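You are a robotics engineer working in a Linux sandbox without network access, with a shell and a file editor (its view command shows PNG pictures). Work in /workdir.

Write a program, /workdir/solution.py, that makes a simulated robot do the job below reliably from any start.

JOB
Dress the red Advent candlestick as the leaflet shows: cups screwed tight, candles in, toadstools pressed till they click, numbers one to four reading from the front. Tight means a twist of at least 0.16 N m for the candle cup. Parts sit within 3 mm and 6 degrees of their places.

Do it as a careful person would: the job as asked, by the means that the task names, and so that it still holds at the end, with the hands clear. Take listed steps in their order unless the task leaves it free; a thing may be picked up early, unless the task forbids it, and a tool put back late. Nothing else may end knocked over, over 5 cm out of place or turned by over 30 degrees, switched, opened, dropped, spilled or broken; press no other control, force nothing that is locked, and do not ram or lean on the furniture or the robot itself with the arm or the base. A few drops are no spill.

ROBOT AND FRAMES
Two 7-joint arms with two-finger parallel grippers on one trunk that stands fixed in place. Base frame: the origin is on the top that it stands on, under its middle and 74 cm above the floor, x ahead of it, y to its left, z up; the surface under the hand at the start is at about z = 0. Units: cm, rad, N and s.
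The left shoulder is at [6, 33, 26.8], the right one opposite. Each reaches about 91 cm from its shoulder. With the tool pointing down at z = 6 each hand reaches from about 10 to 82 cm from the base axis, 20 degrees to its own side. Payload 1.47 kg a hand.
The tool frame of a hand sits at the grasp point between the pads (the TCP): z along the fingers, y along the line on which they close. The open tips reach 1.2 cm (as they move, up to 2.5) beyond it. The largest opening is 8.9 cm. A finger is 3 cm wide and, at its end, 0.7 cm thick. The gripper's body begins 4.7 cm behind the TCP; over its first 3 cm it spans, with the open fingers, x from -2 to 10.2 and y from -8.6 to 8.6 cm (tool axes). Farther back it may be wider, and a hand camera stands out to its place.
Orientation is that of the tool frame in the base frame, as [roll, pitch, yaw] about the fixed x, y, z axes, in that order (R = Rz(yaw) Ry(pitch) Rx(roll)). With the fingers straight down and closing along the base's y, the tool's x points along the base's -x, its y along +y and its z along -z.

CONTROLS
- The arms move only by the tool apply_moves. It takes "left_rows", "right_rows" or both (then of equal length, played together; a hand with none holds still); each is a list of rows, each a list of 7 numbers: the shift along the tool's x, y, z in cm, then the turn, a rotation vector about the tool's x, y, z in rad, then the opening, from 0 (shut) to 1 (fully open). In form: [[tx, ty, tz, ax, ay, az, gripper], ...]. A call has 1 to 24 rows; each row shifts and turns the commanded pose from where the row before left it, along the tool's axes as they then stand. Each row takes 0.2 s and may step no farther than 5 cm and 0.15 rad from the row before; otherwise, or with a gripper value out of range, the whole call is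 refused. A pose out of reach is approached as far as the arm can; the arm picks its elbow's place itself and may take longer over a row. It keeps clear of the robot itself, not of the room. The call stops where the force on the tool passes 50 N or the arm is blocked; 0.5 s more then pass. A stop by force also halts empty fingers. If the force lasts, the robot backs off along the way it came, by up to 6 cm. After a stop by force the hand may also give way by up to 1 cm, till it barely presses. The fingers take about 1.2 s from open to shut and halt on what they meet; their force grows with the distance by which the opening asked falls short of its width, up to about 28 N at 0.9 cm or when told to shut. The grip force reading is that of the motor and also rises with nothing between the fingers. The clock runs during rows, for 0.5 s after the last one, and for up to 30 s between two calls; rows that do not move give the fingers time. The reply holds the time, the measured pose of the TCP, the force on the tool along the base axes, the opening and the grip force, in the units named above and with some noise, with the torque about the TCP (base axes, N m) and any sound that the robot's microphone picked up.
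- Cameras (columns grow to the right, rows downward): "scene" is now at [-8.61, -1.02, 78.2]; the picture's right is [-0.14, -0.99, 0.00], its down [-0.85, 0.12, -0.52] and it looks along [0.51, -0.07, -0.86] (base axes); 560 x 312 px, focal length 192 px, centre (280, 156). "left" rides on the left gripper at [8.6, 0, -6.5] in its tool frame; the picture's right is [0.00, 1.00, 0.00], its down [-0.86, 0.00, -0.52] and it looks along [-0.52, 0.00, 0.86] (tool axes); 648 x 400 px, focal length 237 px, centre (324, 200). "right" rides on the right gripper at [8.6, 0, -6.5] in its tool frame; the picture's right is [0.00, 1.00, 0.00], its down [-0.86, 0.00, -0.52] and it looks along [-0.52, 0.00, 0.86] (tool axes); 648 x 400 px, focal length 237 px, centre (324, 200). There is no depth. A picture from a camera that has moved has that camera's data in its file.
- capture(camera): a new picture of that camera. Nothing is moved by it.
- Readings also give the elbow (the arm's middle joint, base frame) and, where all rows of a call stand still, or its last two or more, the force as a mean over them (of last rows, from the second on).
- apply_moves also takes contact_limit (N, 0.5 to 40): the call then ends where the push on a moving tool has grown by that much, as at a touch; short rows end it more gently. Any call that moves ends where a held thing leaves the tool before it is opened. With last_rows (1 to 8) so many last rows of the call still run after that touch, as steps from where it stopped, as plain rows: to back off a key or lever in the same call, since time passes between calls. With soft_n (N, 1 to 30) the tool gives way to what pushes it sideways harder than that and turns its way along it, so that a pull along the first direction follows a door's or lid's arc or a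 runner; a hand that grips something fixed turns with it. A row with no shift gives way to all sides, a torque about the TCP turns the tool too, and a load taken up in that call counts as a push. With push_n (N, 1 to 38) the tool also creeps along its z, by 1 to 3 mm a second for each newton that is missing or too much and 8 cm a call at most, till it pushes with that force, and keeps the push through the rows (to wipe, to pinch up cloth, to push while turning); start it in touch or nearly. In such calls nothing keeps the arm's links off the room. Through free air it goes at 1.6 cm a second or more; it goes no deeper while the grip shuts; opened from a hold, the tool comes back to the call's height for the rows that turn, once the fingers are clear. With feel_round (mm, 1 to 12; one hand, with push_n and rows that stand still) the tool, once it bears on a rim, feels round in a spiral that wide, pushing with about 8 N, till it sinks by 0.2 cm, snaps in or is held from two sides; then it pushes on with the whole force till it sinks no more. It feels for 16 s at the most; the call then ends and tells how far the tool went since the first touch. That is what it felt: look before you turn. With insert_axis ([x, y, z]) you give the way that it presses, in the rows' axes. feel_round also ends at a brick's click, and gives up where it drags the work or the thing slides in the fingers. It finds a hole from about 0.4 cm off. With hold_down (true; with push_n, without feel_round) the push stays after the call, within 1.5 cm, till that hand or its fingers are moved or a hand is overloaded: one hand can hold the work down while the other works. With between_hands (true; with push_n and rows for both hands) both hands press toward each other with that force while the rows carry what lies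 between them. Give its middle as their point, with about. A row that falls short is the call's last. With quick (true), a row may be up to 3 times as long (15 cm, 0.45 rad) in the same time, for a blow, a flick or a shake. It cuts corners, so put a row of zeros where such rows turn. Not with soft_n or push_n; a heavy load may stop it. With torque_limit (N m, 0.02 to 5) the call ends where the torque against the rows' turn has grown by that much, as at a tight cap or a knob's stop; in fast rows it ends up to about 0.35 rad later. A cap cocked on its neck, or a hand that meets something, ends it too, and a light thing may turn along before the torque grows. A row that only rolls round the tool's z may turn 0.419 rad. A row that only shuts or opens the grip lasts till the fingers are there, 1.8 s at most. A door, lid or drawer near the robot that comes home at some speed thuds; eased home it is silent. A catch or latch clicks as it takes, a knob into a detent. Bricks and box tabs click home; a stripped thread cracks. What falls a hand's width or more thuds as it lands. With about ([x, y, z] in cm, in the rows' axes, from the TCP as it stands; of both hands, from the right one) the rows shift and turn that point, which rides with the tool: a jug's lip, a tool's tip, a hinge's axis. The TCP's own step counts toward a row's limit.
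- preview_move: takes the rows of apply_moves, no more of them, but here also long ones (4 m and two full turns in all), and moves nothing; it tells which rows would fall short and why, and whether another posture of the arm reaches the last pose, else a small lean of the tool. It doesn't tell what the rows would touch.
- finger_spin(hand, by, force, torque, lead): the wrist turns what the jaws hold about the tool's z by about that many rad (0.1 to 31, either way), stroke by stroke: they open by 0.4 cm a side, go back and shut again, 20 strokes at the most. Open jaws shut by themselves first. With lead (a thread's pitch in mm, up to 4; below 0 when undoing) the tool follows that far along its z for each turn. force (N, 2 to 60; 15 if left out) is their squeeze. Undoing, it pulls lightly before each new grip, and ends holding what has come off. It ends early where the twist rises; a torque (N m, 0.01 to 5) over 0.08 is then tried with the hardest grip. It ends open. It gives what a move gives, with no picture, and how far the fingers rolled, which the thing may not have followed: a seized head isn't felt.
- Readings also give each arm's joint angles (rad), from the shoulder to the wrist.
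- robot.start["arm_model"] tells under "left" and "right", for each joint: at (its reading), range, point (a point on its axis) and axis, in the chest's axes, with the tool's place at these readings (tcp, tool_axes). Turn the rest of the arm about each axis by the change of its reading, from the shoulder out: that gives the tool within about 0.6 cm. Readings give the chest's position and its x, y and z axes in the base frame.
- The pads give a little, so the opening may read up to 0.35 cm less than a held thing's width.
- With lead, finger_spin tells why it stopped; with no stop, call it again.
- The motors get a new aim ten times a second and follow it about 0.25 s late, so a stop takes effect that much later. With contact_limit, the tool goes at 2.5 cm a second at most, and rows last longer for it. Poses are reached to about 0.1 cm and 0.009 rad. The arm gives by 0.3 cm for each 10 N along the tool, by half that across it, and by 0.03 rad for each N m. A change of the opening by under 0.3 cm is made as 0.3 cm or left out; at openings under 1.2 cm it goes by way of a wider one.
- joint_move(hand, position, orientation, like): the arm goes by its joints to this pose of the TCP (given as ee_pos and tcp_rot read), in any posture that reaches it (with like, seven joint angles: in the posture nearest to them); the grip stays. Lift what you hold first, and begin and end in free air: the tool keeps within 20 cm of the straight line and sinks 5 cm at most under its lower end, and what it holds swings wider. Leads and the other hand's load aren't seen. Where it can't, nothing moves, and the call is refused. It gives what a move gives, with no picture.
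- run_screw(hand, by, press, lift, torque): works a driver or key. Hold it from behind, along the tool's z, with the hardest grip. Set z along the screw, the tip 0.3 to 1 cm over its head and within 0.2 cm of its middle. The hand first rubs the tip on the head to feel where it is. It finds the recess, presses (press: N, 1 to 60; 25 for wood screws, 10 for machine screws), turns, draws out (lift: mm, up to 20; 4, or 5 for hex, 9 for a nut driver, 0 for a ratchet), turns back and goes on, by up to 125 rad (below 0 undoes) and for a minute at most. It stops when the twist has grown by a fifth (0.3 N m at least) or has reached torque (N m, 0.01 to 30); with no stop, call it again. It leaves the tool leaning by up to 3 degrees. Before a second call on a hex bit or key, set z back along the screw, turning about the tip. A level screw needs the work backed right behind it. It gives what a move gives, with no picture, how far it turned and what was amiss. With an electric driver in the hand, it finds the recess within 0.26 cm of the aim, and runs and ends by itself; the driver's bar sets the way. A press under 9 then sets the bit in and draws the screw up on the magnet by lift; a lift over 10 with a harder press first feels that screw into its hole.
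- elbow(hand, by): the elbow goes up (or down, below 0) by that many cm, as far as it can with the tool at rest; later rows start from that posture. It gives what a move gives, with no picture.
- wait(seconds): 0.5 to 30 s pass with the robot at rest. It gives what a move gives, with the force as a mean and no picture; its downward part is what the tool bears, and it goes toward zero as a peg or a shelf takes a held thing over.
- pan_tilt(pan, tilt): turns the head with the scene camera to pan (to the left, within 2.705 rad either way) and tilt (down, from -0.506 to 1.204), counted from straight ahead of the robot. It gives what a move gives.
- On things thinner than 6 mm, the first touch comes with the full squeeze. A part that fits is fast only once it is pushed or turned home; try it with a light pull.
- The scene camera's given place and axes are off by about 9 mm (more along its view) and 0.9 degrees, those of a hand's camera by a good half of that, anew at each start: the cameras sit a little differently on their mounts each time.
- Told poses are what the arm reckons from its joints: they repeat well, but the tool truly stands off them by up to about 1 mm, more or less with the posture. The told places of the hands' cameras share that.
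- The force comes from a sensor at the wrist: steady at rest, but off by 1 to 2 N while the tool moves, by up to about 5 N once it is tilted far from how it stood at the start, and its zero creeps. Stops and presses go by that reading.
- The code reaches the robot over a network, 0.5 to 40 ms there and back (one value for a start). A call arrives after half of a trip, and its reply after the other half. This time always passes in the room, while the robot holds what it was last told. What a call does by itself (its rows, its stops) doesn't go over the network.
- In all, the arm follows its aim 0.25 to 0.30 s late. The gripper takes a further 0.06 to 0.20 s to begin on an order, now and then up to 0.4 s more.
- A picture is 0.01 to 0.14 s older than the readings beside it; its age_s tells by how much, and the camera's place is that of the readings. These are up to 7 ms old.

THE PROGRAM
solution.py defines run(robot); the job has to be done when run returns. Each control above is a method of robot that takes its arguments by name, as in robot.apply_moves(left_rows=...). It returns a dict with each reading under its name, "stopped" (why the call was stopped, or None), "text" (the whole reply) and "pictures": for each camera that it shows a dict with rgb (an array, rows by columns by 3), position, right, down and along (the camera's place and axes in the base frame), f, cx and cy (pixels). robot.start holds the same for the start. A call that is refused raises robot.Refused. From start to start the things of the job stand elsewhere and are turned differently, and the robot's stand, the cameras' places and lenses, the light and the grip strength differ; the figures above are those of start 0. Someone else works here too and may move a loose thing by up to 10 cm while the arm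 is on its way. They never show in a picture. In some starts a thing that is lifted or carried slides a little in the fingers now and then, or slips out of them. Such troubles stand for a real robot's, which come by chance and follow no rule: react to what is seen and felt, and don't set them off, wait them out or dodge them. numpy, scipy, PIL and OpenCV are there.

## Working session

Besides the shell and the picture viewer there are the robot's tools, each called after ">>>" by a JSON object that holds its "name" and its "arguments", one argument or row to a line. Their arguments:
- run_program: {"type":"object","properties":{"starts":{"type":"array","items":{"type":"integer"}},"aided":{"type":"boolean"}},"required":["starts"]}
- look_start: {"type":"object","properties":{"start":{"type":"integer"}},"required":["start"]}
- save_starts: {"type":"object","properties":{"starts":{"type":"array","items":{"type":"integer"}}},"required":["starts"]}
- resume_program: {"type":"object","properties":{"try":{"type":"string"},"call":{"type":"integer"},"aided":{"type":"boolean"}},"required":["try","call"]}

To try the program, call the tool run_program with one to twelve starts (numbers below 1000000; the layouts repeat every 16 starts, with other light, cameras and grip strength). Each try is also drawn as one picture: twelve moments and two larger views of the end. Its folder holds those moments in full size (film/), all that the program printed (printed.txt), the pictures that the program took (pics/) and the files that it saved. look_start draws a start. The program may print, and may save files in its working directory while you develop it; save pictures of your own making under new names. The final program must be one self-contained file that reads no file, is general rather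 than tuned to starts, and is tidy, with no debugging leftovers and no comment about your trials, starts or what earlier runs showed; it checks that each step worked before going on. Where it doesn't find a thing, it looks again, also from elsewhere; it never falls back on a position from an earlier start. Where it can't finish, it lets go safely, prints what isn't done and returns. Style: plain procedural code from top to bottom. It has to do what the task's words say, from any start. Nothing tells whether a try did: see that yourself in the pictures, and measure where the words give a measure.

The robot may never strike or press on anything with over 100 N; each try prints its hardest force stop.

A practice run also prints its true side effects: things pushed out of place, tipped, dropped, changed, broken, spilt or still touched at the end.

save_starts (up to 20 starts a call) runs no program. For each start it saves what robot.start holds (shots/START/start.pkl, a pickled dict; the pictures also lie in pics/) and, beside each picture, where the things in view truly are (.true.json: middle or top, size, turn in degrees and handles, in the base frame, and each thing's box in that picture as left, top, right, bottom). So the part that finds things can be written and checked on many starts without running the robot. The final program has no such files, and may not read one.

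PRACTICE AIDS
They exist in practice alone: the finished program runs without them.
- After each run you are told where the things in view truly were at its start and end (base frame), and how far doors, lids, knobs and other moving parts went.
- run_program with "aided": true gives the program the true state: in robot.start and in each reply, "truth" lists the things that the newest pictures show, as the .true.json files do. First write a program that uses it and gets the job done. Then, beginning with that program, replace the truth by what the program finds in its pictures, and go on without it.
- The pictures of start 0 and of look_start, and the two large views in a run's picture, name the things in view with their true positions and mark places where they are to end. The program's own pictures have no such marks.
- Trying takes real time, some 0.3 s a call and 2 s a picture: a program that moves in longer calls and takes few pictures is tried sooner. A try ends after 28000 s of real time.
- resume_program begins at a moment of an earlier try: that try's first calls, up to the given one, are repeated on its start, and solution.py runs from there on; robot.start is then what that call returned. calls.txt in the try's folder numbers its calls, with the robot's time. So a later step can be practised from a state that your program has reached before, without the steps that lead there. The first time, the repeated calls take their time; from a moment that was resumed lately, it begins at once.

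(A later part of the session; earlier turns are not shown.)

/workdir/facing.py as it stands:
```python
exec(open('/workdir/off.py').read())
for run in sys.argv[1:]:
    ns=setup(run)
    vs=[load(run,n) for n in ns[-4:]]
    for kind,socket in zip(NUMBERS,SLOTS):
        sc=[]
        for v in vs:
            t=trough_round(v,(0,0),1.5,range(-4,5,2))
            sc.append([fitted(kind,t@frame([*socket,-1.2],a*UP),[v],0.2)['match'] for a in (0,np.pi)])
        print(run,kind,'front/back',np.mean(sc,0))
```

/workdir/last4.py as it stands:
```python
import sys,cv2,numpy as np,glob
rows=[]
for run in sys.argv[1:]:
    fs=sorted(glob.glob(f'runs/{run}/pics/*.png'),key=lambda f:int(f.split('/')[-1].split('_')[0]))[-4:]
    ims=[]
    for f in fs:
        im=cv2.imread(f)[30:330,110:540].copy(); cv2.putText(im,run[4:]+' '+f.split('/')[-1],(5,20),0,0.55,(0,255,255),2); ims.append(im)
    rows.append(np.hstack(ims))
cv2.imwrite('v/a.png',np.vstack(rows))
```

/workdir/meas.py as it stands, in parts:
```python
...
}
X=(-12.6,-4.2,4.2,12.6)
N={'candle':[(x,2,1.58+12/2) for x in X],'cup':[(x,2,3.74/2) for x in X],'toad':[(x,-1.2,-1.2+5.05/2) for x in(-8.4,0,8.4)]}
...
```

View /workdir/v/c.png

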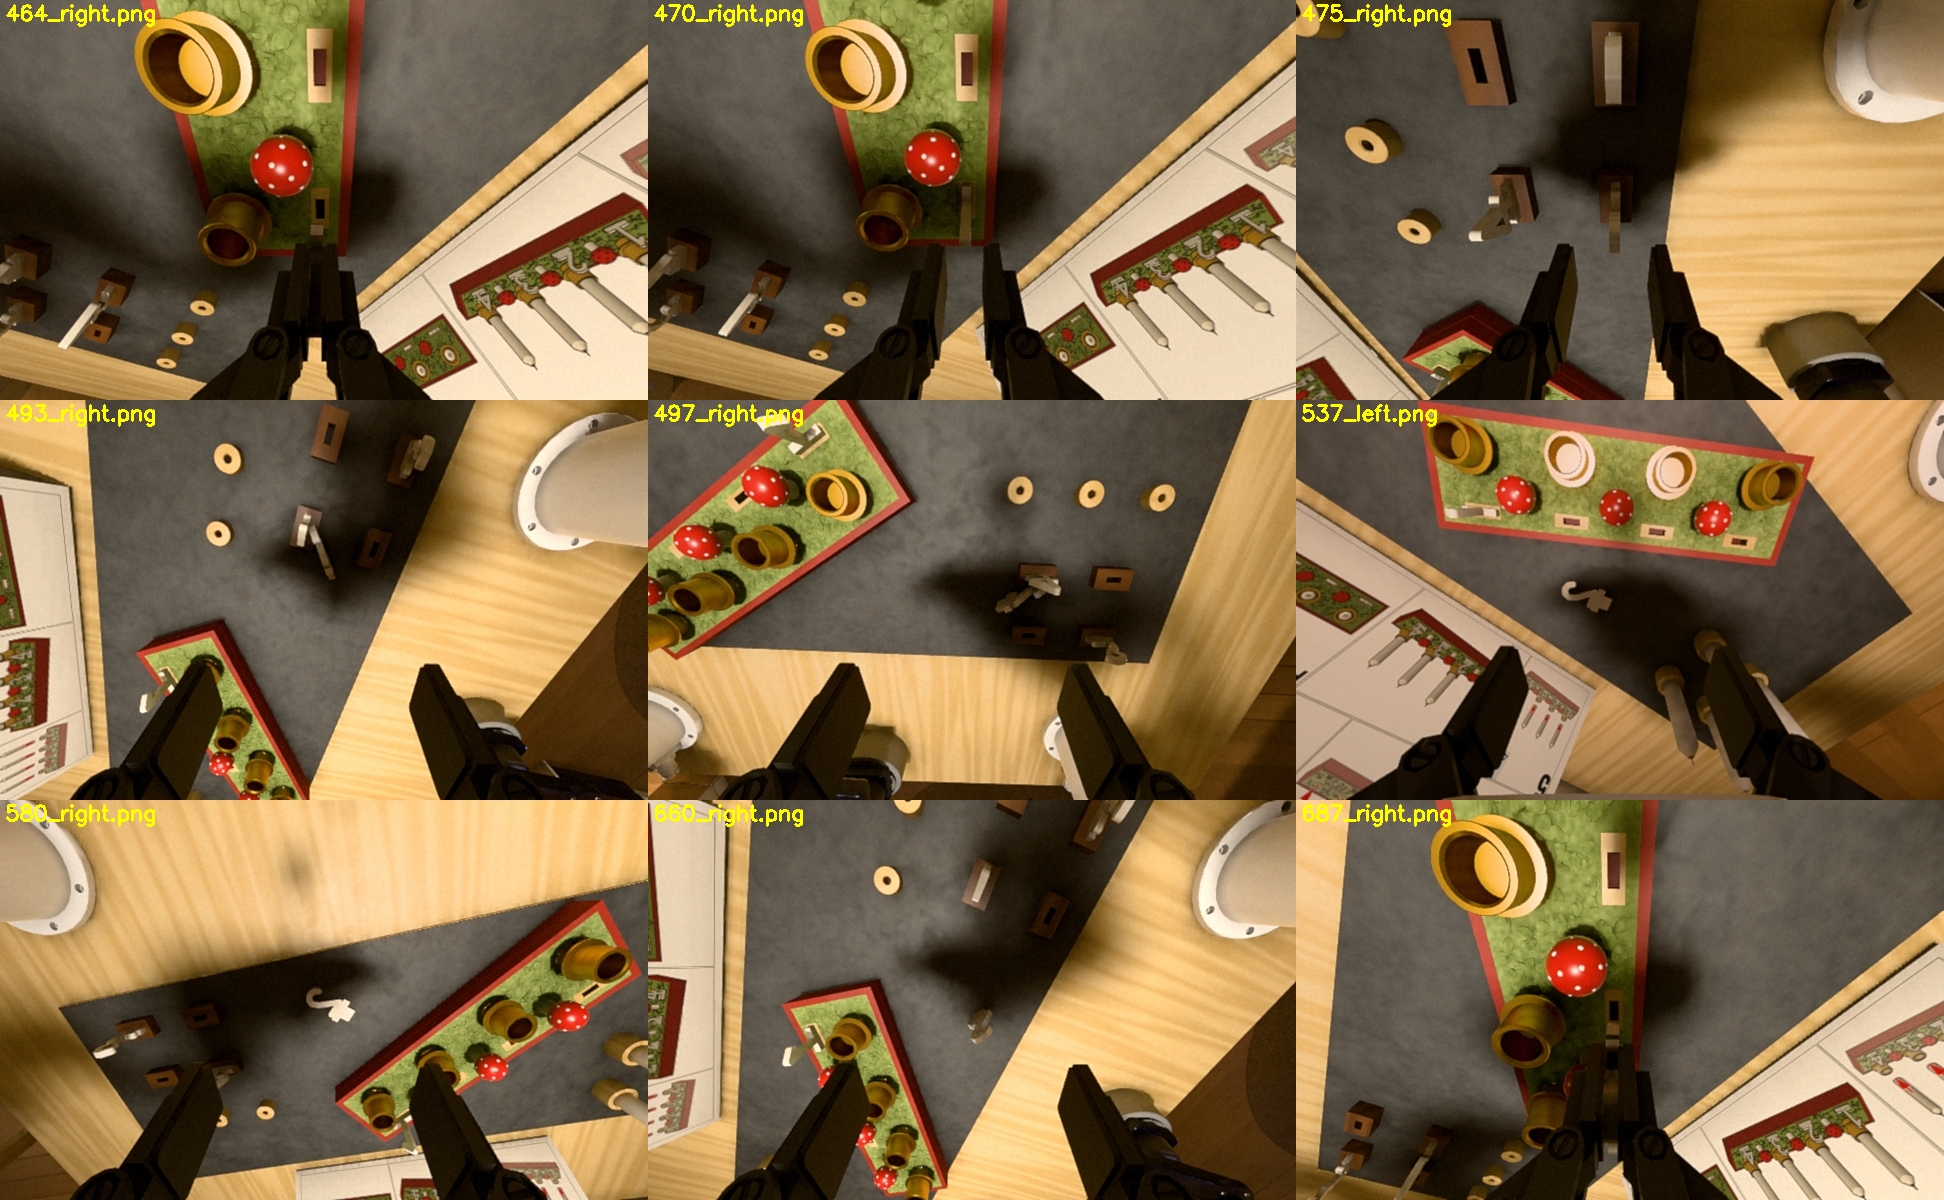

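View /workdir/v/d.png

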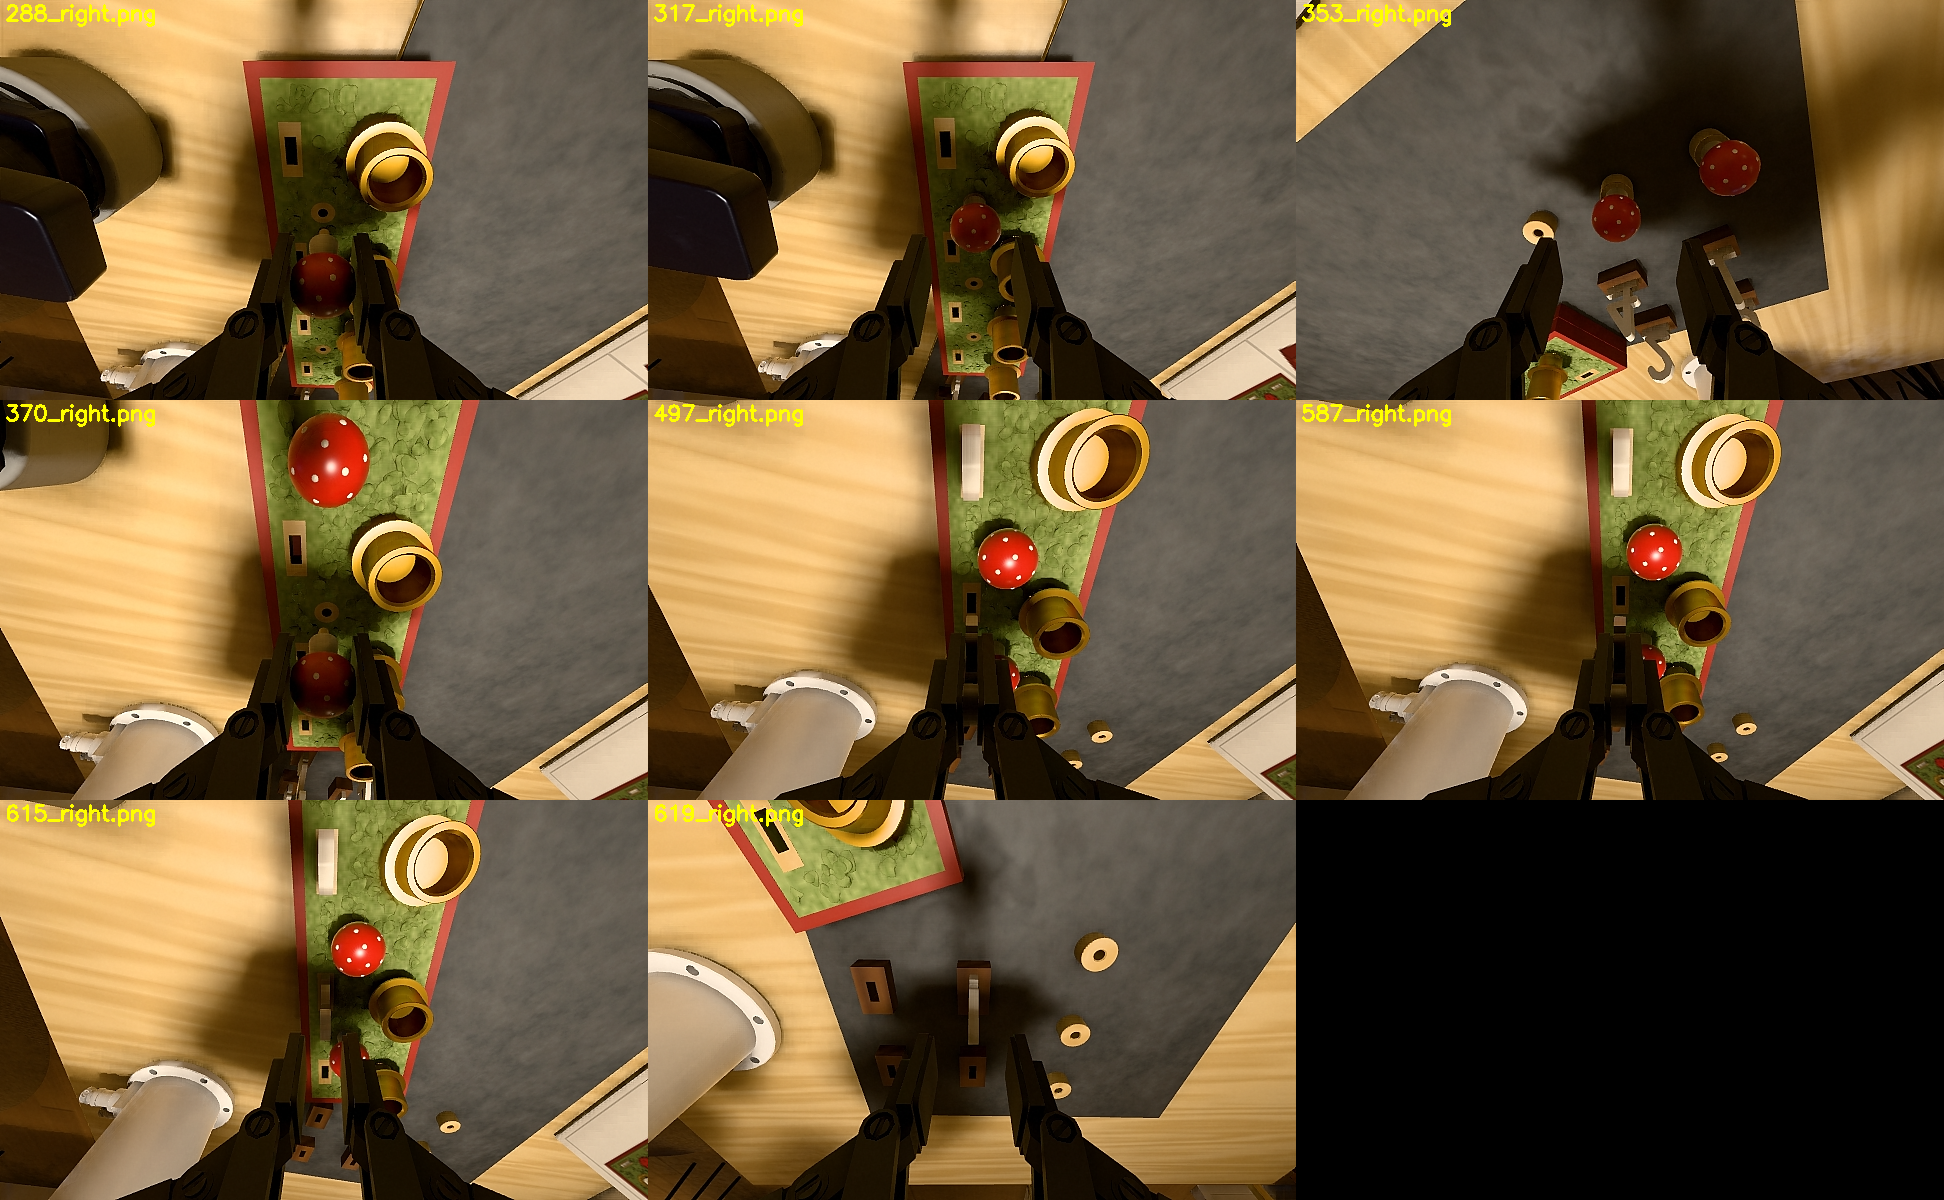

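View /workdir/v/e.png

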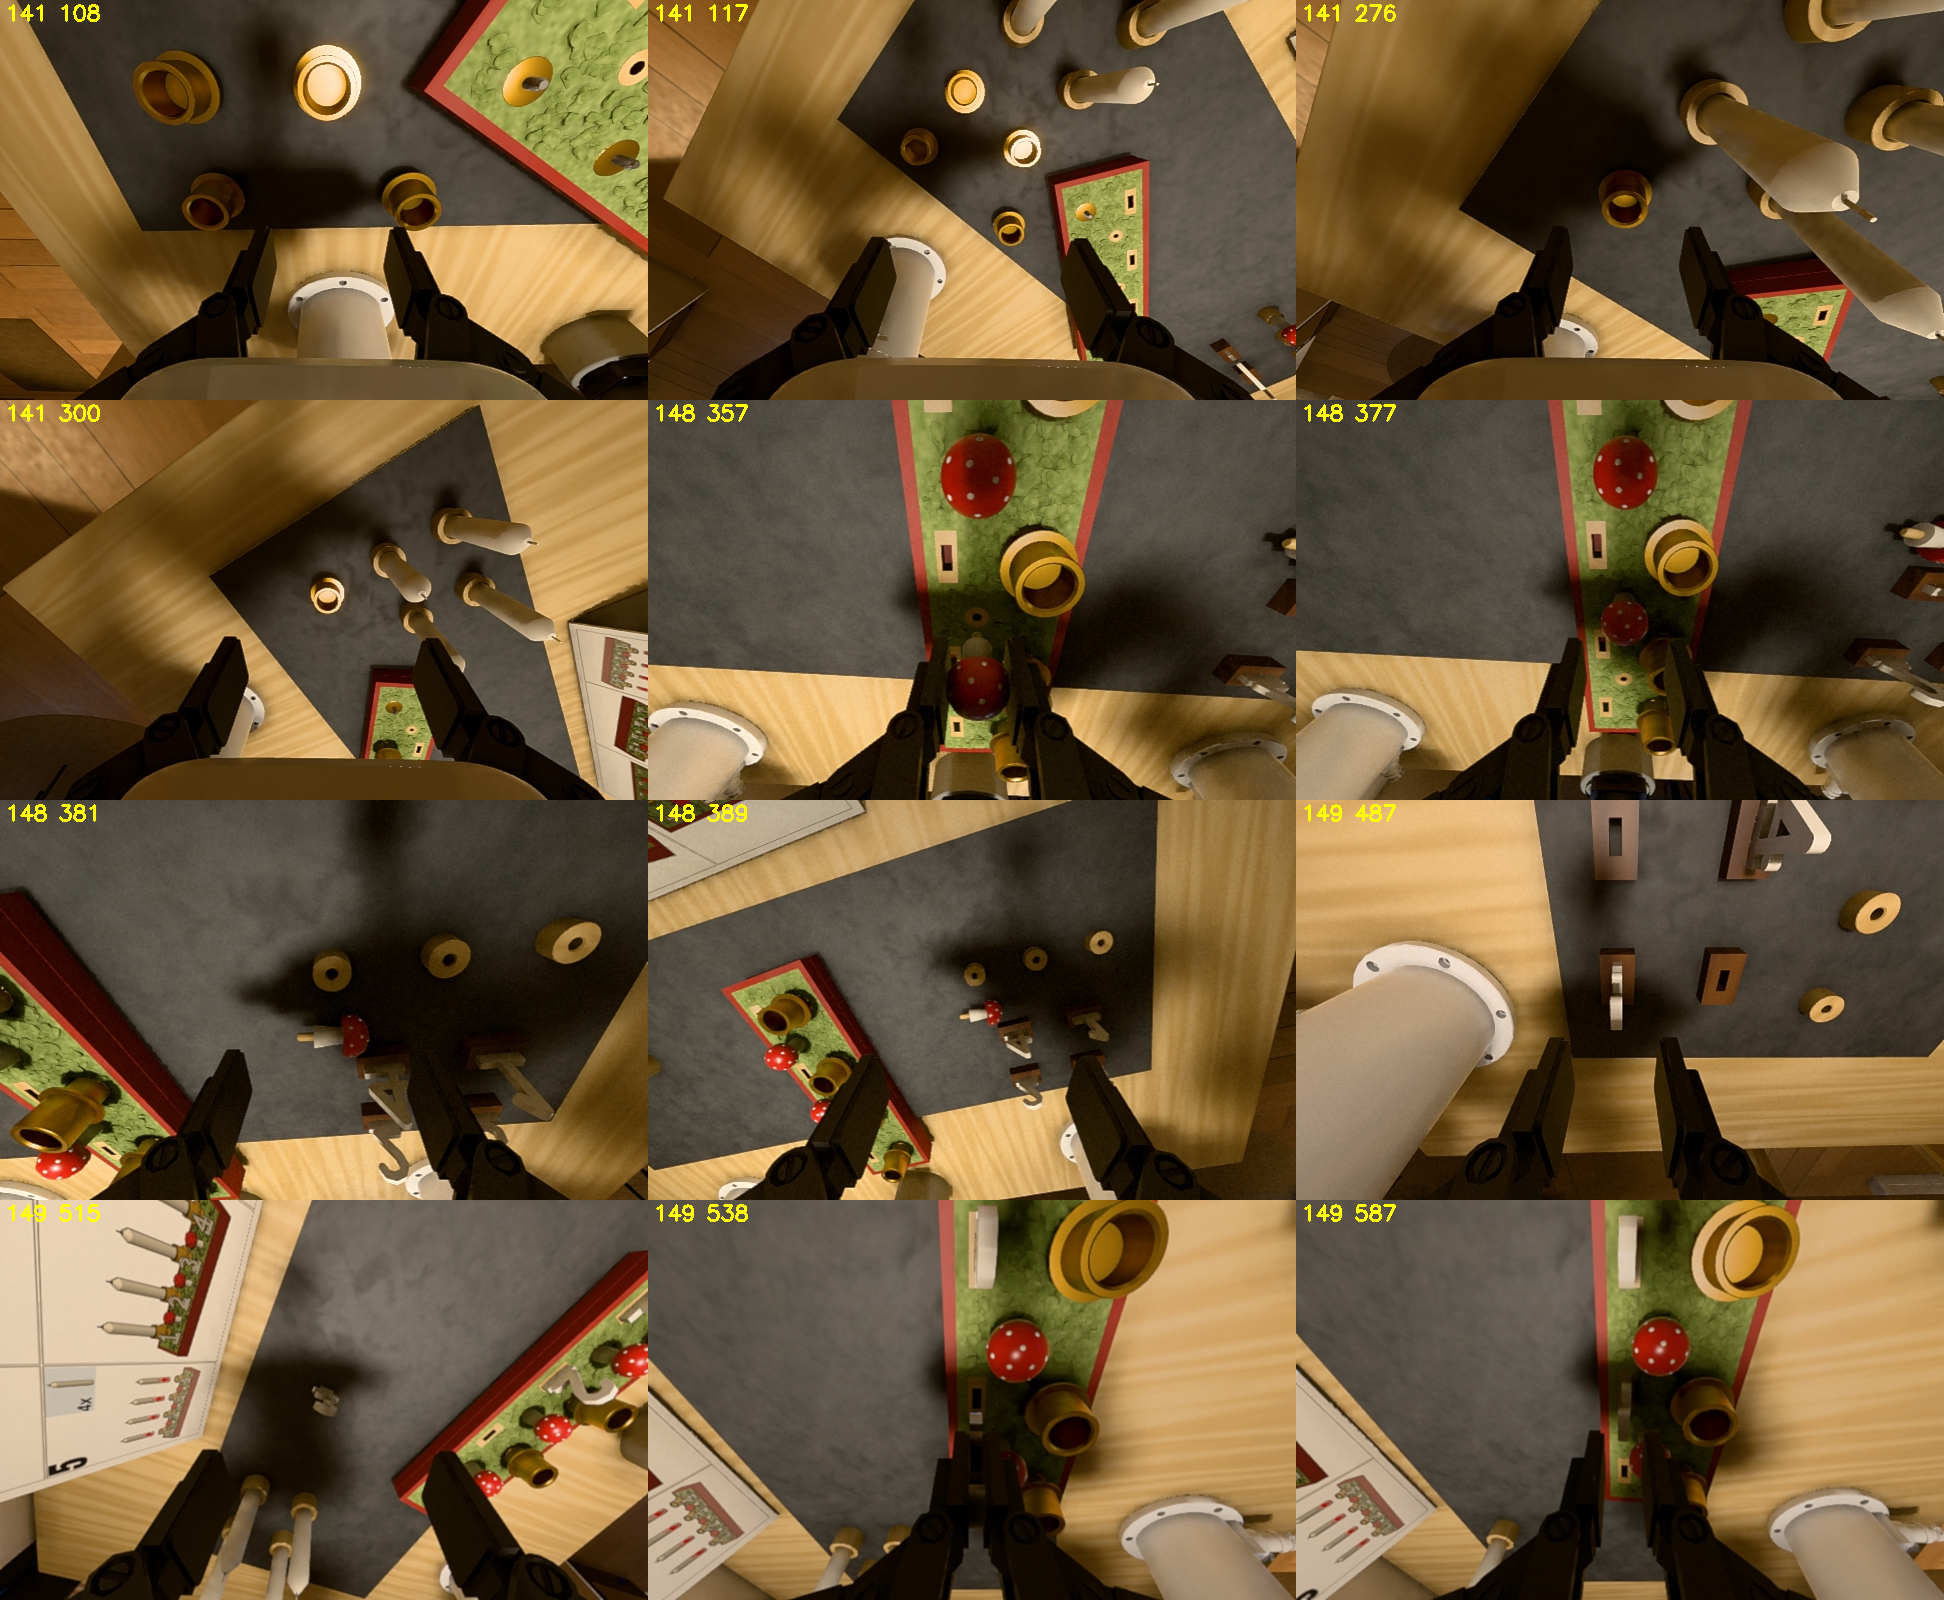

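>>> {"name": "run_program", "arguments": {
  "starts": [152,153,154,155,168,169,170,171]
}}

```text
start 152: the program ran to its end; ended at 1516 s after 871 calls; force stops 0; side effects: none; picture: runs/047_start152/film.png
truly, at the start (base frame, cm): candle trough middle [25.2, -1.8, 3.1], turned -102.0 degrees; advent candle middle [39.3, 24.2, 6.9], turned -91.0 degrees; advent candle middle [39.4, 32.7, 6.9], turned -91.0 degrees; advent candle middle [46.8, 24.1, 6.9], turned -91.0 degrees; advent candle middle [46.9, 32.6, 6.9], turned -91.0 degrees; number one sign middle [30.6, -35.2, 4.2], turned -91.0 degrees; number two sign middle [23.2, -26.6, 4.2], turned -91.0 degrees; number three sign middle [23.1, -35.1, 4.2], turned -91.0 degrees; number four sign middle [30.7, -26.7, 4.2], turned -91.0 degrees; candle cup middle [23.8, 24.4, 2.8], turned -91.0 degrees; candle cup middle [23.9, 32.9, 2.8], turned -91.0 degrees; candle cup middle [31.3, 24.3, 2.8], turned -91.0 degrees; candle cup middle [32.6, 33.0, 2.8], turned 80.0 degrees; wooden toadstool middle [39.2, -23.8, 3.6], turned -91.0 degrees; wooden toadstool middle [40.7, -29.2, 2.4], turned -26.0 degrees; wooden toadstool middle [40.3, -35.8, 2.1], turned 96.0 degrees
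truly, at the end (base frame, cm): candle trough middle [25.1, -1.8, 3.1], turned -102.0 degrees; advent candle middle [29.8, 10.1, 11.7], turned -122.0 degrees; advent candle middle [26.2, -6.3, 11.7], turned -147.0 degrees; advent candle middle [28.0, 2.0, 11.7], turned -133.0 degrees; advent candle middle [24.4, -14.5, 11.7], turned -163.0 degrees; number two sign middle [23.1, 3.0, 6.0], turned -103.0 degrees; number three sign middle [21.3, -5.2, 6.0], turned -102.0 degrees; number four sign middle [19.5, -13.5, 6.0], turned -102.0 degrees; candle cup middle [29.8, 10.1, 6.0], turned -96.0 degrees; candle cup middle [26.2, -6.3, 6.0], turned -110.0 degrees; candle cup middle [28.0, 1.9, 6.0], turned -96.0 degrees; candle cup middle [24.4, -14.5, 6.0], turned -17.0 degrees; wooden toadstool middle [25.8, 6.7, 5.5], turned -73.0 degrees; wooden toadstool middle [24.0, -1.5, 5.4], turned -178.0 degrees; wooden toadstool middle [22.2, -9.7, 5.5], turned -88.0 degrees
The candlestick is dressed.

start 153: the program ran to its end; ended at 1370 s after 691 calls; force stops 0; side effects: none; picture: runs/047_start153/film.png
truly, at the start (base frame, cm): candle trough middle [26.8, 6.2, 2.9], turned 152.0 degrees; advent candle middle [39.3, 30.8, 6.9], turned -89.0 degrees; advent candle middle [39.1, 39.3, 6.9], turned -89.0 degrees; advent candle middle [46.8, 31.0, 6.9], turned -89.0 degrees; advent candle middle [46.6, 39.5, 6.9], turned -89.0 degrees; number one sign middle [32.6, -28.8, 4.2], turned -89.0 degrees; number two sign middle [24.9, -20.5, 4.2], turned -89.0 degrees; number three sign middle [25.1, -29.0, 4.2], turned -89.0 degrees; number four sign middle [32.4, -20.3, 4.2], turned -89.0 degrees; candle cup middle [23.3, 29.1, 2.8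], turned 149.0 degrees; candle cup middle [22.4, 37.5, 2.8], turned 3.0 degrees; candle cup middle [31.3, 30.7, 2.8], turned -89.0 degrees; candle cup middle [32.2, 37.3, 2.8], turned 77.0 degrees; wooden toadstool middle [40.8, -17.1, 3.6], turned -89.0 degrees; wooden toadstool middle [41.0, -24.1, 3.6], turned -89.0 degrees; wooden toadstool middle [38.4, -30.8, 2.4], turned -93.0 degrees
truly, at the end (base frame, cm): candle trough middle [26.8, 6.4, 2.9], turned 152.0 degrees; advent candle middle [36.9, -1.3, 11.7], turned -132.0 degrees; advent candle middle [22.0, 6.6, 11.5], turned -162.0 degrees; advent candle middle [29.4, 2.7, 11.6], turned -147.0 degrees; advent candle middle [14.5, 10.5, 11.4], turned -176.0 degrees; number one sign middle [39.3, 3.2, 6.0], turned 152.0 degrees; number two sign middle [31.8, 7.1, 5.9], turned 152.0 degrees; number three sign middle [24.4, 11.0, 5.8], turned 152.0 degrees; number four sign middle [16.9, 14.9, 5.7], turned 152.0 degrees; candle cup middle [36.9, -1.2, 6.0], turned 128.0 degrees; candle cup middle [22.1, 6.6, 5.8], turned -63.0 degrees; candle cup middle [29.5, 2.7, 5.9], turned -124.0 degrees; candle cup middle [14.6, 10.5, 5.8], turned 27.0 degrees; wooden toadstool middle [27.3, 7.5, 5.4], turned -162.0 degrees; wooden toadstool middle [19.9, 11.4, 5.2], turned 137.0 degrees
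The candlestick is dressed.

start 154: the program ran to its end; ended at 1202 s after 587 calls; force stops 0; side effects: none; picture: runs/047_start154/film.png
truly, at the start (base frame, cm): candle trough middle [32.5, 4.9, 3.1], turned -137.0 degrees; advent candle middle [39.7, 28.8, 6.9], turned -91.0 degrees; advent candle middle [39.8, 37.3, 6.9], turned -91.0 degrees; advent candle middle [47.2, 28.7, 6.9], turned -91.0 degrees; advent candle middle [47.3, 37.2, 6.9], turned -91.0 degrees; number one sign middle [31.1, -30.6, 4.2], turned -91.0 degrees; number two sign middle [23.7, -22.0, 4.2], turned -91.0 degrees; number three sign middle [23.6, -30.5, 4.2], turned -91.0 degrees; number four sign middle [31.2, -22.1, 4.2], turned -91.0 degrees; candle cup middle [24.2, 29.0, 2.8], turned -91.0 degrees; candle cup middle [24.3, 37.5, 2.8], turned -91.0 degrees; candle cup middle [31.7, 28.9, 2.8], turned -91.0 degrees; candle cup middle [31.8, 37.4, 2.8], turned -91.0 degrees; wooden toadstool middle [39.7, -19.2, 3.6], turned -91.0 degrees; wooden toadstool middle [39.7, -26.2, 3.6], turned -91.0 degrees; wooden toadstool middle [39.6, -33.2, 3.6], turned -91.0 degrees
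truly, at the end (base frame, cm): candle trough middle [32.4, 5.1, 3.1], turned -136.0 degrees; advent candle middle [42.9, 12.4, 11.7], turned -122.0 degrees; advent candle middle [30.8, 0.8, 11.7], turned -137.0 degrees; advent candle middle [36.8, 6.5, 11.7], turned -137.0 degrees; advent candle middle [24.7, -5.1, 11.7], turned -152.0 degrees; number one sign middle [39.5, 16.0, 6.0], turned -136.0 degrees; number two sign middle [33.4, 10.2, 6.0], turned -137.0 degrees; number three sign middle [27.3, 4.4, 6.0], turned -136.0 degrees; number four sign middle [21.2, -1.4, 6.0], turned -136.0 degrees; candle cup middle [36.8, 6.6, 6.0], turned -114.0 degrees; candle cup middle [24.7, -5.0, 6.0], turned -174.0 degrees; candle cup middle [42.9, 12.4, 6.0], turned -85.0 degrees; candle cup middle [30.7, 0.8, 6.0], turned -162.0 degrees; wooden toadstool middle [37.7, 11.8, 5.4], turned -106.0 degrees; wooden toadstool middle [31.6, 6.0, 5.5], turned -61.0 degrees; wooden toadstool middle [25.5, 0.2, 5.5], turned -47.0 degrees
The candlestick is dressed.

start 155: the program ran to its end; ended at 1992 s after 1224 calls; force stops 0; side effects: none; picture: runs/047_start155/film.png
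truly, at the start (base frame, cm): candle trough middle [26.0, -3.9, 2.9], turned 163.0 degrees; advent candle middle [40.0, 28.5, 6.9], turned -90.0 degrees; advent candle middle [40.0, 37.0, 6.9], turned -90.0 degrees; advent candle middle [47.5, 28.5, 6.9], turned -90.0 degrees; advent candle middle [47.5, 37.0, 6.9], turned -90.0 degrees; number two sign middle [24.5, -22.5, 4.2], turned -90.0 degrees; number three sign middle [24.5, -31.0, 4.2], turned -90.0 degrees; number four sign middle [32.0, -22.5, 4.2], turned -90.0 degrees; candle cup middle [24.5, 28.5, 2.8], turned -90.0 degrees; candle cup middle [25.7, 35.4, 2.8], turned 148.0 degrees; candle cup middle [33.6, 28.4, 2.8], turned -130.0 degrees; candle cup middle [33.8, 35.9, 2.8], turned 100.0 degrees; wooden toadstool middle [40.5, -19.5, 3.6], turned -90.0 degrees; wooden toadstool middle [38.5, -22.1, 2.4], turned 114.0 degrees; wooden toadstool middle [40.5, -33.5, 3.6], turned -90.0 degrees; candlestick leaflet middle [65.9, 1.1, 13.3], turned -91.0 degrees
truly, at the end (base frame, cm): candle trough middle [25.8, -3.8, 2.9], turned 163.0 degrees; advent candle middle [37.2, -9.4, 11.7], turned -123.0 degrees; advent candle middle [21.1, -4.4, 11.5], turned -160.0 degrees; advent candle middle [29.1, -6.9, 11.6], turned -152.0 degrees; advent candle middle [13.1, -2.0, 11.4], turned -160.0 degrees; number two sign middle [30.7, -2.1, 5.9], turned 163.0 degrees; number three sign middle [22.7, 0.3, 5.8], turned 163.0 degrees; number four sign middle [14.6, 2.8, 5.7], turned 162.0 degrees; candle cup middle [37.3, -9.4, 6.0], turned -116.0 degrees; candle cup middle [29.2, -6.9, 5.9], turned 84.0 degrees; candle cup middle [21.2, -4.5, 5.8], turned -36.0 degrees; candle cup middle [13.2, -2.0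, 5.7], turned -17.0 degrees; wooden toadstool middle [34.2, -5.1, 5.4], turned -167.0 degrees; wooden toadstool middle [18.1, -0.2, 5.3], turned -75.0 degrees; wooden toadstool middle [26.2, -2.6, 5.3], turned -107.0 degrees
The candlestick is dressed.

start 168: the program ran to its end; ended at 1569 s after 904 calls; force stops 0; side effects: none; picture: runs/047_start168/film.png
truly, at the start (base frame, cm): candle trough middle [25.2, -1.8, 3.1], turned -102.0 degrees; advent candle middle [39.3, 24.2, 6.9], turned -91.0 degrees; advent candle middle [39.4, 32.7, 6.9], turned -91.0 degrees; advent candle middle [46.8, 24.1, 6.9], turned -91.0 degrees; advent candle middle [46.9, 32.6, 6.9], turned -91.0 degrees; number one sign middle [30.6, -35.2, 4.2], turned -91.0 degrees; number two sign middle [23.2, -26.6, 4.2], turned -91.0 degrees; number three sign middle [23.1, -35.1, 4.2], turned -91.0 degrees; number four sign middle [30.7, -26.7, 4.2], turned -91.0 degrees; candle cup middle [23.8, 24.4, 2.8], turned -91.0 degrees; candle cup middle [23.9, 32.9, 2.8], turned -91.0 degrees; candle cup middle [31.3, 24.3, 2.8], turned -91.0 degrees; candle cup middle [32.6, 33.0, 2.8], turned 80.0 degrees; wooden toadstool middle [39.2, -23.8, 3.6], turned -91.0 degrees; wooden toadstool middle [40.7, -29.2, 2.4], turned -26.0 degrees; wooden toadstool middle [40.3, -35.8, 2.1], turned 96.0 degrees
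truly, at the end (base frame, cm): candle trough middle [25.2, -1.7, 3.1], turned -102.0 degrees; advent candle middle [29.9, 10.2, 11.7], turned -118.0 degrees; advent candle middle [26.3, -6.2, 11.7], turned -147.0 degrees; advent candle middle [28.1, 1.9, 11.7], turned -133.0 degrees; advent candle middle [24.5, -14.4, 11.7], turned -163.0 degrees; number one sign middle [25.0, 11.2, 6.0], turned -102.0 degrees; number two sign middle [23.2, 3.0, 6.0], turned -102.0 degrees; number three sign middle [21.4, -5.2, 6.0], turned -102.0 degrees; number four sign middle [19.6, -13.4, 6.0], turned -102.0 degrees; candle cup middle [29.8, 10.2, 6.0], turned -96.0 degrees; candle cup middle [26.3, -6.2, 6.0], turned -112.0 degrees; candle cup middle [28.1, 2.0, 6.0], turned -95.0 degrees; candle cup middle [24.5, -14.4, 6.0], turned -15.0 degrees; wooden toadstool middle [25.8, 6.8, 5.4], turned -73.0 degrees; wooden toadstool middle [24.0, -1.5, 5.5], turned -73.0 degrees; wooden toadstool middle [22.3, -9.7, 5.5], turned -103.0 degrees
The candlestick is dressed.

start 169: the program ran to its end; ended at 1259 s after 632 calls; force stops 0; side effects: none; picture: runs/047_start169/film.png
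truly, at the start (base frame, cm): candle trough middle [26.8, 6.2, 2.9], turned 152.0 degrees; advent candle middle [39.3, 30.8, 6.9], turned -89.0 degrees; advent candle middle [39.1, 39.3, 6.9], turned -89.0 degrees; advent candle middle [46.8, 31.0, 6.9], turned -89.0 degrees; advent candle middle [46.6, 39.5, 6.9], turned -89.0 degrees; number one sign middle [32.6, -28.8, 4.2], turned -89.0 degrees; number two sign middle [24.9, -20.5, 4.2], turned -89.0 degrees; number three sign middle [25.1, -29.0, 4.2], turned -89.0 degrees; number four sign middle [32.4, -20.3, 4.2], turned -89.0 degrees; candle cup middle [23.3, 29.1, 2.8], turned 149.0 degrees; candle cup middle [22.4, 37.5, 2.8], turned 3.0 degrees; candle cup middle [31.3, 30.7, 2.8], turned -89.0 degrees; candle cup middle [32.2, 37.3, 2.8], turned 77.0 degrees; wooden toadstool middle [40.8, -17.1, 3.6], turned -89.0 degrees; wooden toadstool middle [41.0, -24.1, 3.6], turned -89.0 degrees; wooden toadstool middle [38.4, -30.8, 2.4], turned -93.0 degrees
truly, at the end (base frame, cm): candle trough middle [26.8, 6.3, 2.9], turned 152.0 degrees; advent candle middle [36.9, -1.4, 11.7], turned -132.0 degrees; advent candle middle [22.0, 6.4, 11.5], turned -161.0 degrees; advent candle middle [29.5, 2.5, 11.6], turned -147.0 degrees; advent candle middle [14.6, 10.4, 11.4], turned -177.0 degrees; number one sign middle [39.2, 3.0, 6.0], turned 152.0 degrees; number two sign middle [31.8, 6.9, 5.9], turned 152.0 degrees; number three sign middle [24.4, 10.9, 5.8], turned 152.0 degrees; number four sign middle [17.0, 14.8, 5.7], turned 152.0 degrees; candle cup middle [36.9, -1.4, 6.0], turned 128.0 degrees; candle cup middle [22.1, 6.5, 5.8], turned -63.0 degrees; candle cup middle [29.5, 2.5, 5.9],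 turned -110.0 degrees; candle cup middle [14.7, 10.4, 5.8], turned 25.0 degrees; wooden toadstool middle [34.7, 3.4, 5.4], turned -176.0 degrees; wooden toadstool middle [27.3, 7.3, 5.3], turned -162.0 degrees; wooden toadstool middle [19.9, 11.3, 5.2], turned 137.0 degrees
The candlestick is dressed.

start 170: the program ran to its end; ended at 1261 s after 654 calls; force stops 0; side effects: none; picture: runs/047_start170/film.png
truly, at the start (base frame, cm): candle trough middle [32.5, 4.9, 3.1], turned -137.0 degrees; advent candle middle [39.7, 28.8, 6.9], turned -91.0 degrees; advent candle middle [39.8, 37.3, 6.9], turned -91.0 degrees; advent candle middle [47.2, 28.7, 6.9], turned -91.0 degrees; advent candle middle [47.3, 37.2, 6.9], turned -91.0 degrees; number one sign middle [31.1, -30.6, 4.2], turned -91.0 degrees; number two sign middle [23.7, -22.0, 4.2], turned -91.0 degrees; number three sign middle [23.6, -30.5, 4.2], turned -91.0 degrees; number four sign middle [31.2, -22.1, 4.2], turned -91.0 degrees; candle cup middle [24.2, 29.0, 2.8], turned -91.0 degrees; candle cup middle [24.3, 37.5, 2.8], turned -91.0 degrees; candle cup middle [31.7, 28.9, 2.8], turned -91.0 degrees; candle cup middle [31.8, 37.4, 2.8], turned -91.0 degrees; wooden toadstool middle [39.7, -19.2, 3.6], turned -91.0 degrees; wooden toadstool middle [39.7, -26.2, 3.6], turned -91.0 degrees; wooden toadstool middle [39.6, -33.2, 3.6], turned -91.0 degrees
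truly, at the end (base frame, cm): candle trough middle [32.3, 5.1, 3.1], turned -136.0 degrees; advent candle middle [42.8, 12.4, 11.7], turned -122.0 degrees; advent candle middle [30.7, 0.7, 11.7], turned -137.0 degrees; advent candle middle [36.8, 6.5, 11.7], turned -137.0 degrees; advent candle middle [24.7, -5.1, 11.7], turned -157.0 degrees; number one sign middle [39.3, 16.0, 6.0], turned -136.0 degrees; number two sign middle [33.3, 10.2, 6.0], turned -136.0 degrees; number three sign middle [27.2, 4.3, 6.0], turned -136.0 degrees; number four sign middle [21.2, -1.5, 6.0], turned -136.0 degrees; candle cup middle [36.8, 6.5, 6.0], turned -173.0 degrees; candle cup middle [24.6, -5.1, 6.0], turned -161.0 degrees; candle cup middle [42.8, 12.4, 6.0], turned -70.0 degrees; candle cup middle [30.7, 0.7, 6.0], turned -160.0 degrees; wooden toadstool middle [37.6, 11.8, 5.4], turned -107.0 degrees; wooden toadstool middle [31.5, 5.9, 5.4], turned -61.0 degrees; wooden toadstool middle [25.5, 0.1, 5.5], turned -60.0 degrees
The candlestick is dressed.

start 171: the program ran to its end; ended at 1298 s after 659 calls; force stops 0; side effects: none; picture: runs/047_start171/film.png
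truly, at the start (base frame, cm): candle trough middle [26.0, -3.9, 2.9], turned 163.0 degrees; advent candle middle [40.0, 28.5, 6.9], turned -90.0 degrees; advent candle middle [40.0, 37.0, 6.9], turned -90.0 degrees; advent candle middle [47.5, 28.5, 6.9], turned -90.0 degrees; advent candle middle [47.5, 37.0, 6.9], turned -90.0 degrees; number one sign middle [32.0, -31.0, 4.2], turned -90.0 degrees; number two sign middle [24.5, -22.5, 4.2], turned -90.0 degrees; number three sign middle [24.5, -31.0, 4.2], turned -90.0 degrees; number four sign middle [32.0, -22.5, 4.2], turned -90.0 degrees; candle cup middle [24.5, 28.5, 2.8], turned -90.0 degrees; candle cup middle [25.7, 35.4, 2.8], turned 148.0 degrees; candle cup middle [33.6, 28.4, 2.8], turned -130.0 degrees; candle cup middle [33.8, 35.9, 2.8], turned 100.0 degrees; wooden toadstool middle [40.5, -19.5, 3.6], turned -90.0 degrees; wooden toadstool middle [38.5, -22.1, 2.4], turned 114.0 degrees; wooden toadstool middle [40.5, -33.5, 3.6], turned -90.0 degrees
truly, at the end (base frame, cm): candle trough middle [26.0, -3.5, 2.9], turned 162.0 degrees; advent candle middle [37.3, -9.3, 11.7], turned -138.0 degrees; advent candle middle [21.3, -4.1, 11.5], turned -153.0 degrees; advent candle middle [29.3, -6.7, 11.6], turned -144.0 degrees; advent candle middle [13.3, -1.5, 11.4], turned -174.0 degrees; number two sign middle [30.9, -2.0, 5.9], turned 162.0 degrees; number three sign middle [22.9, 0.7, 5.8], turned 162.0 degrees; number four sign middle [14.9, 3.3, 5.7], turned 162.0 degrees; candle cup middle [37.3, -9.3, 6.0], turned -117.0 degrees; candle cup middle [29.4, -6.7, 5.9], turned 89.0 degrees; candle cup middle [21.4, -4.1, 5.8], turned -36.0 degrees; candle cup middle [13.4, -1.5, 5.8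], turned -15.0 degrees; wooden toadstool middle [34.3, -5.0, 5.4], turned -154.0 degrees; wooden toadstool middle [18.4, 0.2, 5.3], turned 176.0 degrees; wooden toadstool middle [26.4, -2.4, 5.4], turned -108.0 degrees
The candlestick is dressed.
```

```bash
cd /workdir && cmp solution.py solution_046.py && cmp solution.py runs/047_start171/solution.py && echo "solution.py is the tested build"
python last4.py 047_start152 047_start153 047_start155 047_start171
for s in 152 155 171; do python facing.py 047_start$s > /tmp/f$s.txt & done; wait; cat /tmp/f152.txt /tmp/f155.txt /tmp/f171.txt
python - <<'E'
src=open('/workdir/meas.py').read()
D={
152:((25.1,-1.8,-102),[[29.8,10.1,11.7],[26.2,-6.3,11.7],[28.0,2.0,11.7],[24.4,-14.5,11.7]],{1:[23.1,3.0,6.0],2:[21.3,-5.2,6.0],3:[19.5,-13.5,6.0]},[[29.8,10.1,6.0],[26.2,-6.3,6.0],[28.0,1.9,6.0],[24.4,-14.5,6.0]],[[25.8,6.7,5.5],[24.0,-1.5,5.4],[22.2,-9.7,5.5]]),
153:((26.8,6.4,152),[[36.9,-1.3,11.7],[22.0,6.6,11.5],[29.4,2.7,11.6],[14.5,10.5,11.4]],{0:[39.3,3.2,6.0],1:[31.8,7.1,5.9],2:[24.4,11.0,5.8],3:[16.9,14.9,5.7]},[[36.9,-1.2,6.0],[22.1,6.6,5.8],[29.5,2.7,5.9],[14.6,10.5,5.8]],[[27.3,7.5,5.4],[19.9,11.4,5.2]]),
154:((32.4,5.1,-136),[[42.9,12.4,11.7],[30.8,0.8,11.7],[36.8,6.5,11.7],[24.7,-5.1,11.7]],{0:[39.5,16.0,6.0],1:[33.4,10.2,6.0],2:[27.3,4.4,6.0],3:[21.2,-1.4,6.0]},[[36.8,6.6,6.0],[24.7,-5.0,6.0],[42.9,12.4,6.0],[30.7,0.8,6.0]],[[37.7,11.8,5.4],[31.6,6.0,5.5],[25.5,0.2,5.5]]),
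155:((25.8,-3.8,163),[[37.2,-9.4,11.7],[21.1,-4.4,11.5],[29.1,-6.9,11.6],[13.1,-2.0,11.4]],{1:[30.7,-2.1,5.9],2:[22.7,0.3,5.8],3:[14.6,2.8,5.7]},[[37.3,-9.4,6.0],[29.2,-6.9,5.9],[21.2,-4.5,5.8],[13.2,-2.0,5.7]],[[34.2,-5.1,5.4],[18.1,-0.2,5.3],[26.2,-2.6,5.3]]),
168:((25.2,-1.7,-102),[[29.9,10.2,11.7],[26.3,-6.2,11.7],[28.1,1.9,11.7],[24.5,-14.4,11.7]],{0:[25.0,11.2,6.0],1:[23.2,3.0,6.0],2:[21.4,-5.2,6.0],3:[19.6,-13.4,6.0]},[[29.8,10.2,6.0],[26.3,-6.2,6.0],[28.1,2.0,6.0],[24.5,-14.4,6.0]],[[25.8,6.8,5.4],[24.0,-1.5,5.5],[22.3,-9.7,5.5]]),
169:((26.8,6.3,152),[[36.9,-1.4,11.7],[22.0,6.4,11.5],[29.5,2.5,11.6],[14.6,10.4,11.4]],{0:[39.2,3.0,6.0],1:[31.8,6.9,5.9],2:[24.4,10.9,5.8],3:[17.0,14.8,5.7]},[[36.9,-1.4,6.0],[22.1,6.5,5.8],[29.5,2.5,5.9],[14.7,10.4,5.8]],[[34.7,3.4,5.4],[27.3,7.3,5.3],[19.9,11.3,5.2]]),
170:((32.3,5.1,-136),[[42.8,12.4,11.7],[30.7,0.7,11.7],[36.8,6.5,11.7],[24.7,-5.1,11.7]],{0:[39.3,16.0,6.0],1:[33.3,10.2,6.0],2:[27.2,4.3,6.0],3:[21.2,-1.5,6.0]},[[36.8,6.5,6.0],[24.6,-5.1,6.0],[42.8,12.4,6.0],[30.7,0.7,6.0]],[[37.6,11.8,5.4],[31.5,5.9,5.4],[25.5,0.1,5.5]]),
171:((26.0,-3.5,162),[[37.3,-9.3,11.7],[21.3,-4.1,11.5],[29.3,-6.7,11.6],[13.3,-1.5,11.4]],{1:[30.9,-2.0,5.9],2:[22.9,0.7,5.8],3:[14.9,3.3,5.7]},[[37.3,-9.3,6.0],[29.4,-6.7,5.9],[21.4,-4.1,5.8],[13.4,-1.5,5.8]],[[34.3,-5.0,5.4],[18.4,0.2,5.3],[26.4,-2.4,5.4]]),
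}
import numpy as np
from scipy.optimize import linear_sum_assignment
exec(src[src.index('X=(-12.6'):])
E
for s in 152 153 154 155 168 169 170 171; do echo "== $s"; ls runs/047_start$s/pics/*.png | sed 's#.*/##; s#.png##; s#_left#L#; s#_right#R#; s#_scene#S#' | sort -n | tail -n +21 | tr '\n' ' '; echo; done
```

```text
solution.py is the tested build
047_start152 number one front/back [0.31 0.24]
047_start152 number two front/back [0.39 0.34]
047_start152 number three front/back [0.38 0.29]
047_start152 number four front/back [0.37 0.27]
047_start155 number one front/back [0.41 0.39]
047_start155 number two front/back [0.4  0.37]
047_start155 number three front/back [0.34 0.33]
047_start155 number four front/back [0.53 0.35]
047_start171 number one front/back [0.41 0.38]
047_start171 number two front/back [0.43 0.39]
047_start171 number three front/back [0.3  0.28]
047_start171 number four front/back [0.5  0.34]
152 14 worst 0.9 mm (candle) trough tilt 0.1 deg
153 14 worst 0.9 mm (cup) trough tilt 0.8 deg
154 15 worst 0.8 mm (candle) trough tilt 0.3 deg
155 14 worst 0.9 mm (toad) trough tilt 0.7 deg
168 15 worst 0.8 mm (toad) trough tilt 0.3 deg
169 15 worst 0.9 mm (cup) trough tilt 0.6 deg
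170 15 worst 0.7 mm (toad) trough tilt 0.2 deg
171 14 worst 0.9 mm (toad) trough tilt 0.6 deg
== 152
098L 113L 123L 147L 159L 166L 186L 205L 209L 213L 217L 221L 236L 252L 274L 292L 301L 323R 341R 364R 368R 395L 399L 403L 408L 414L 447L 451L 456L 460L 466L 502R 507R 511R 515R 522L 537L 574L 600R 623L 627L 632L 636L 640L 652L 685L 692R 709R 717R 721R 736R 745R 749R 762R 768R 772R 785R 792R 799L 813L 821L 825L 837L 847L 851L 862L 871L 875L 890L 897L 904R 908R 912R 916R 
== 153
098L 111L 132L 155L 169L 184L 204L 219L 229L 247L 258L 279L 301R 313R 339R 343R 357R 384R 388R 392R 396R 400R 405R 409R 421R 446R 450R 463R 478R 482R 494R 532R 536R 548R 576R 581R 596R 605R 612L 623L 644L 648L 660L 668L 672L 686L 693L 697L 708L 718L 722L 727L 731L 735L 
== 154
098L 116L 123L 144L 157L 164L 183L 194L 202L 221L 233L 239L 260R 274R 298R 302R 314R 336R 341R 354R 372R 377R 388R 397R 401R 414R 431R 435R 449R 465R 469R 484R 511R 519L 530L 537L 541L 552L 561L 565L 576L 586L 590L 602L 612L 616L 620L 624L 628L 
== 155
098L 114L 121L 145L 160L 170L 204L 215L 222L 242L 260L 266L 286R 298R 314R 318R 329R 349R 353R 368R 459R 555R 666R 673R 677R 682R 699R 723R 727R 741R 780R 784R 796R 839R 843R 857R 946R 1045R 1128R 1132R 1145R 1152R 1159L 1170L 1178L 1182L 1194L 1204L 1208L 1222L 1231L 1235L 1247L 1255L 1262R 1266R 1270R 1274R 
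== 168
098L 114L 121L 143L 155L 180L 197L 217L 221L 225L 229L 233L 245L 251L 270L 281L 288L 312R 326R 347R 351R 375L 379L 383L 387L 393L 429L 433L 437L 441L 448L 484R 488R 492R 496R 504L 520L 537L 545R 566R 570R 574R 578R 586L 598L 619L 626R 640R 646R 650R 662R 671R 675R 690R 697R 701R 712R 804R 810R 817L 831L 838L 842L 854L 861L 865L 879L 886L 890L 902L 930L 937R 941R 945R 949R 
== 169
099L 114L 124L 144L 159L 166L 186L 198L 205L 224L 238L 245L 266R 280R 302R 306R 321R 343R 348R 352R 356R 360R 364R 368R 381R 413R 417R 431R 446R 450R 466R 487R 491R 505R 531R 536R 548R 558R 565L 576L 583L 587L 599L 609L 613L 625L 632L 636L 650L 657L 661L 665L 669L 673L 
== 170
098L 113L 120L 141L 157L 162L 166L 170L 174L 190L 196L 218L 229L 252L 276L 288L 298L 319R 332R 353R 357R 369R 396R 400R 415R 436R 440R 454R 461R 465R 476R 486R 490R 504R 513R 517R 529R 545R 552L 566L 576L 580L 594L 604L 608L 621L 630L 634L 647L 681L 685L 689L 693L 697L 
== 171
098L 117L 124L 144L 159L 167L 185L 198L 205L 225L 240L 247L 270R 284R 301R 305R 320R 341R 345R 369L 373L 377L 381L 386L 400L 447L 454R 469R 476R 480R 494R 501R 505R 519R 538R 542R 557R 572R 580L 592L 599L 603L 619L 627L 631L 644L 654L 658L 673L 681L 688R 692R 696R 700R 
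```

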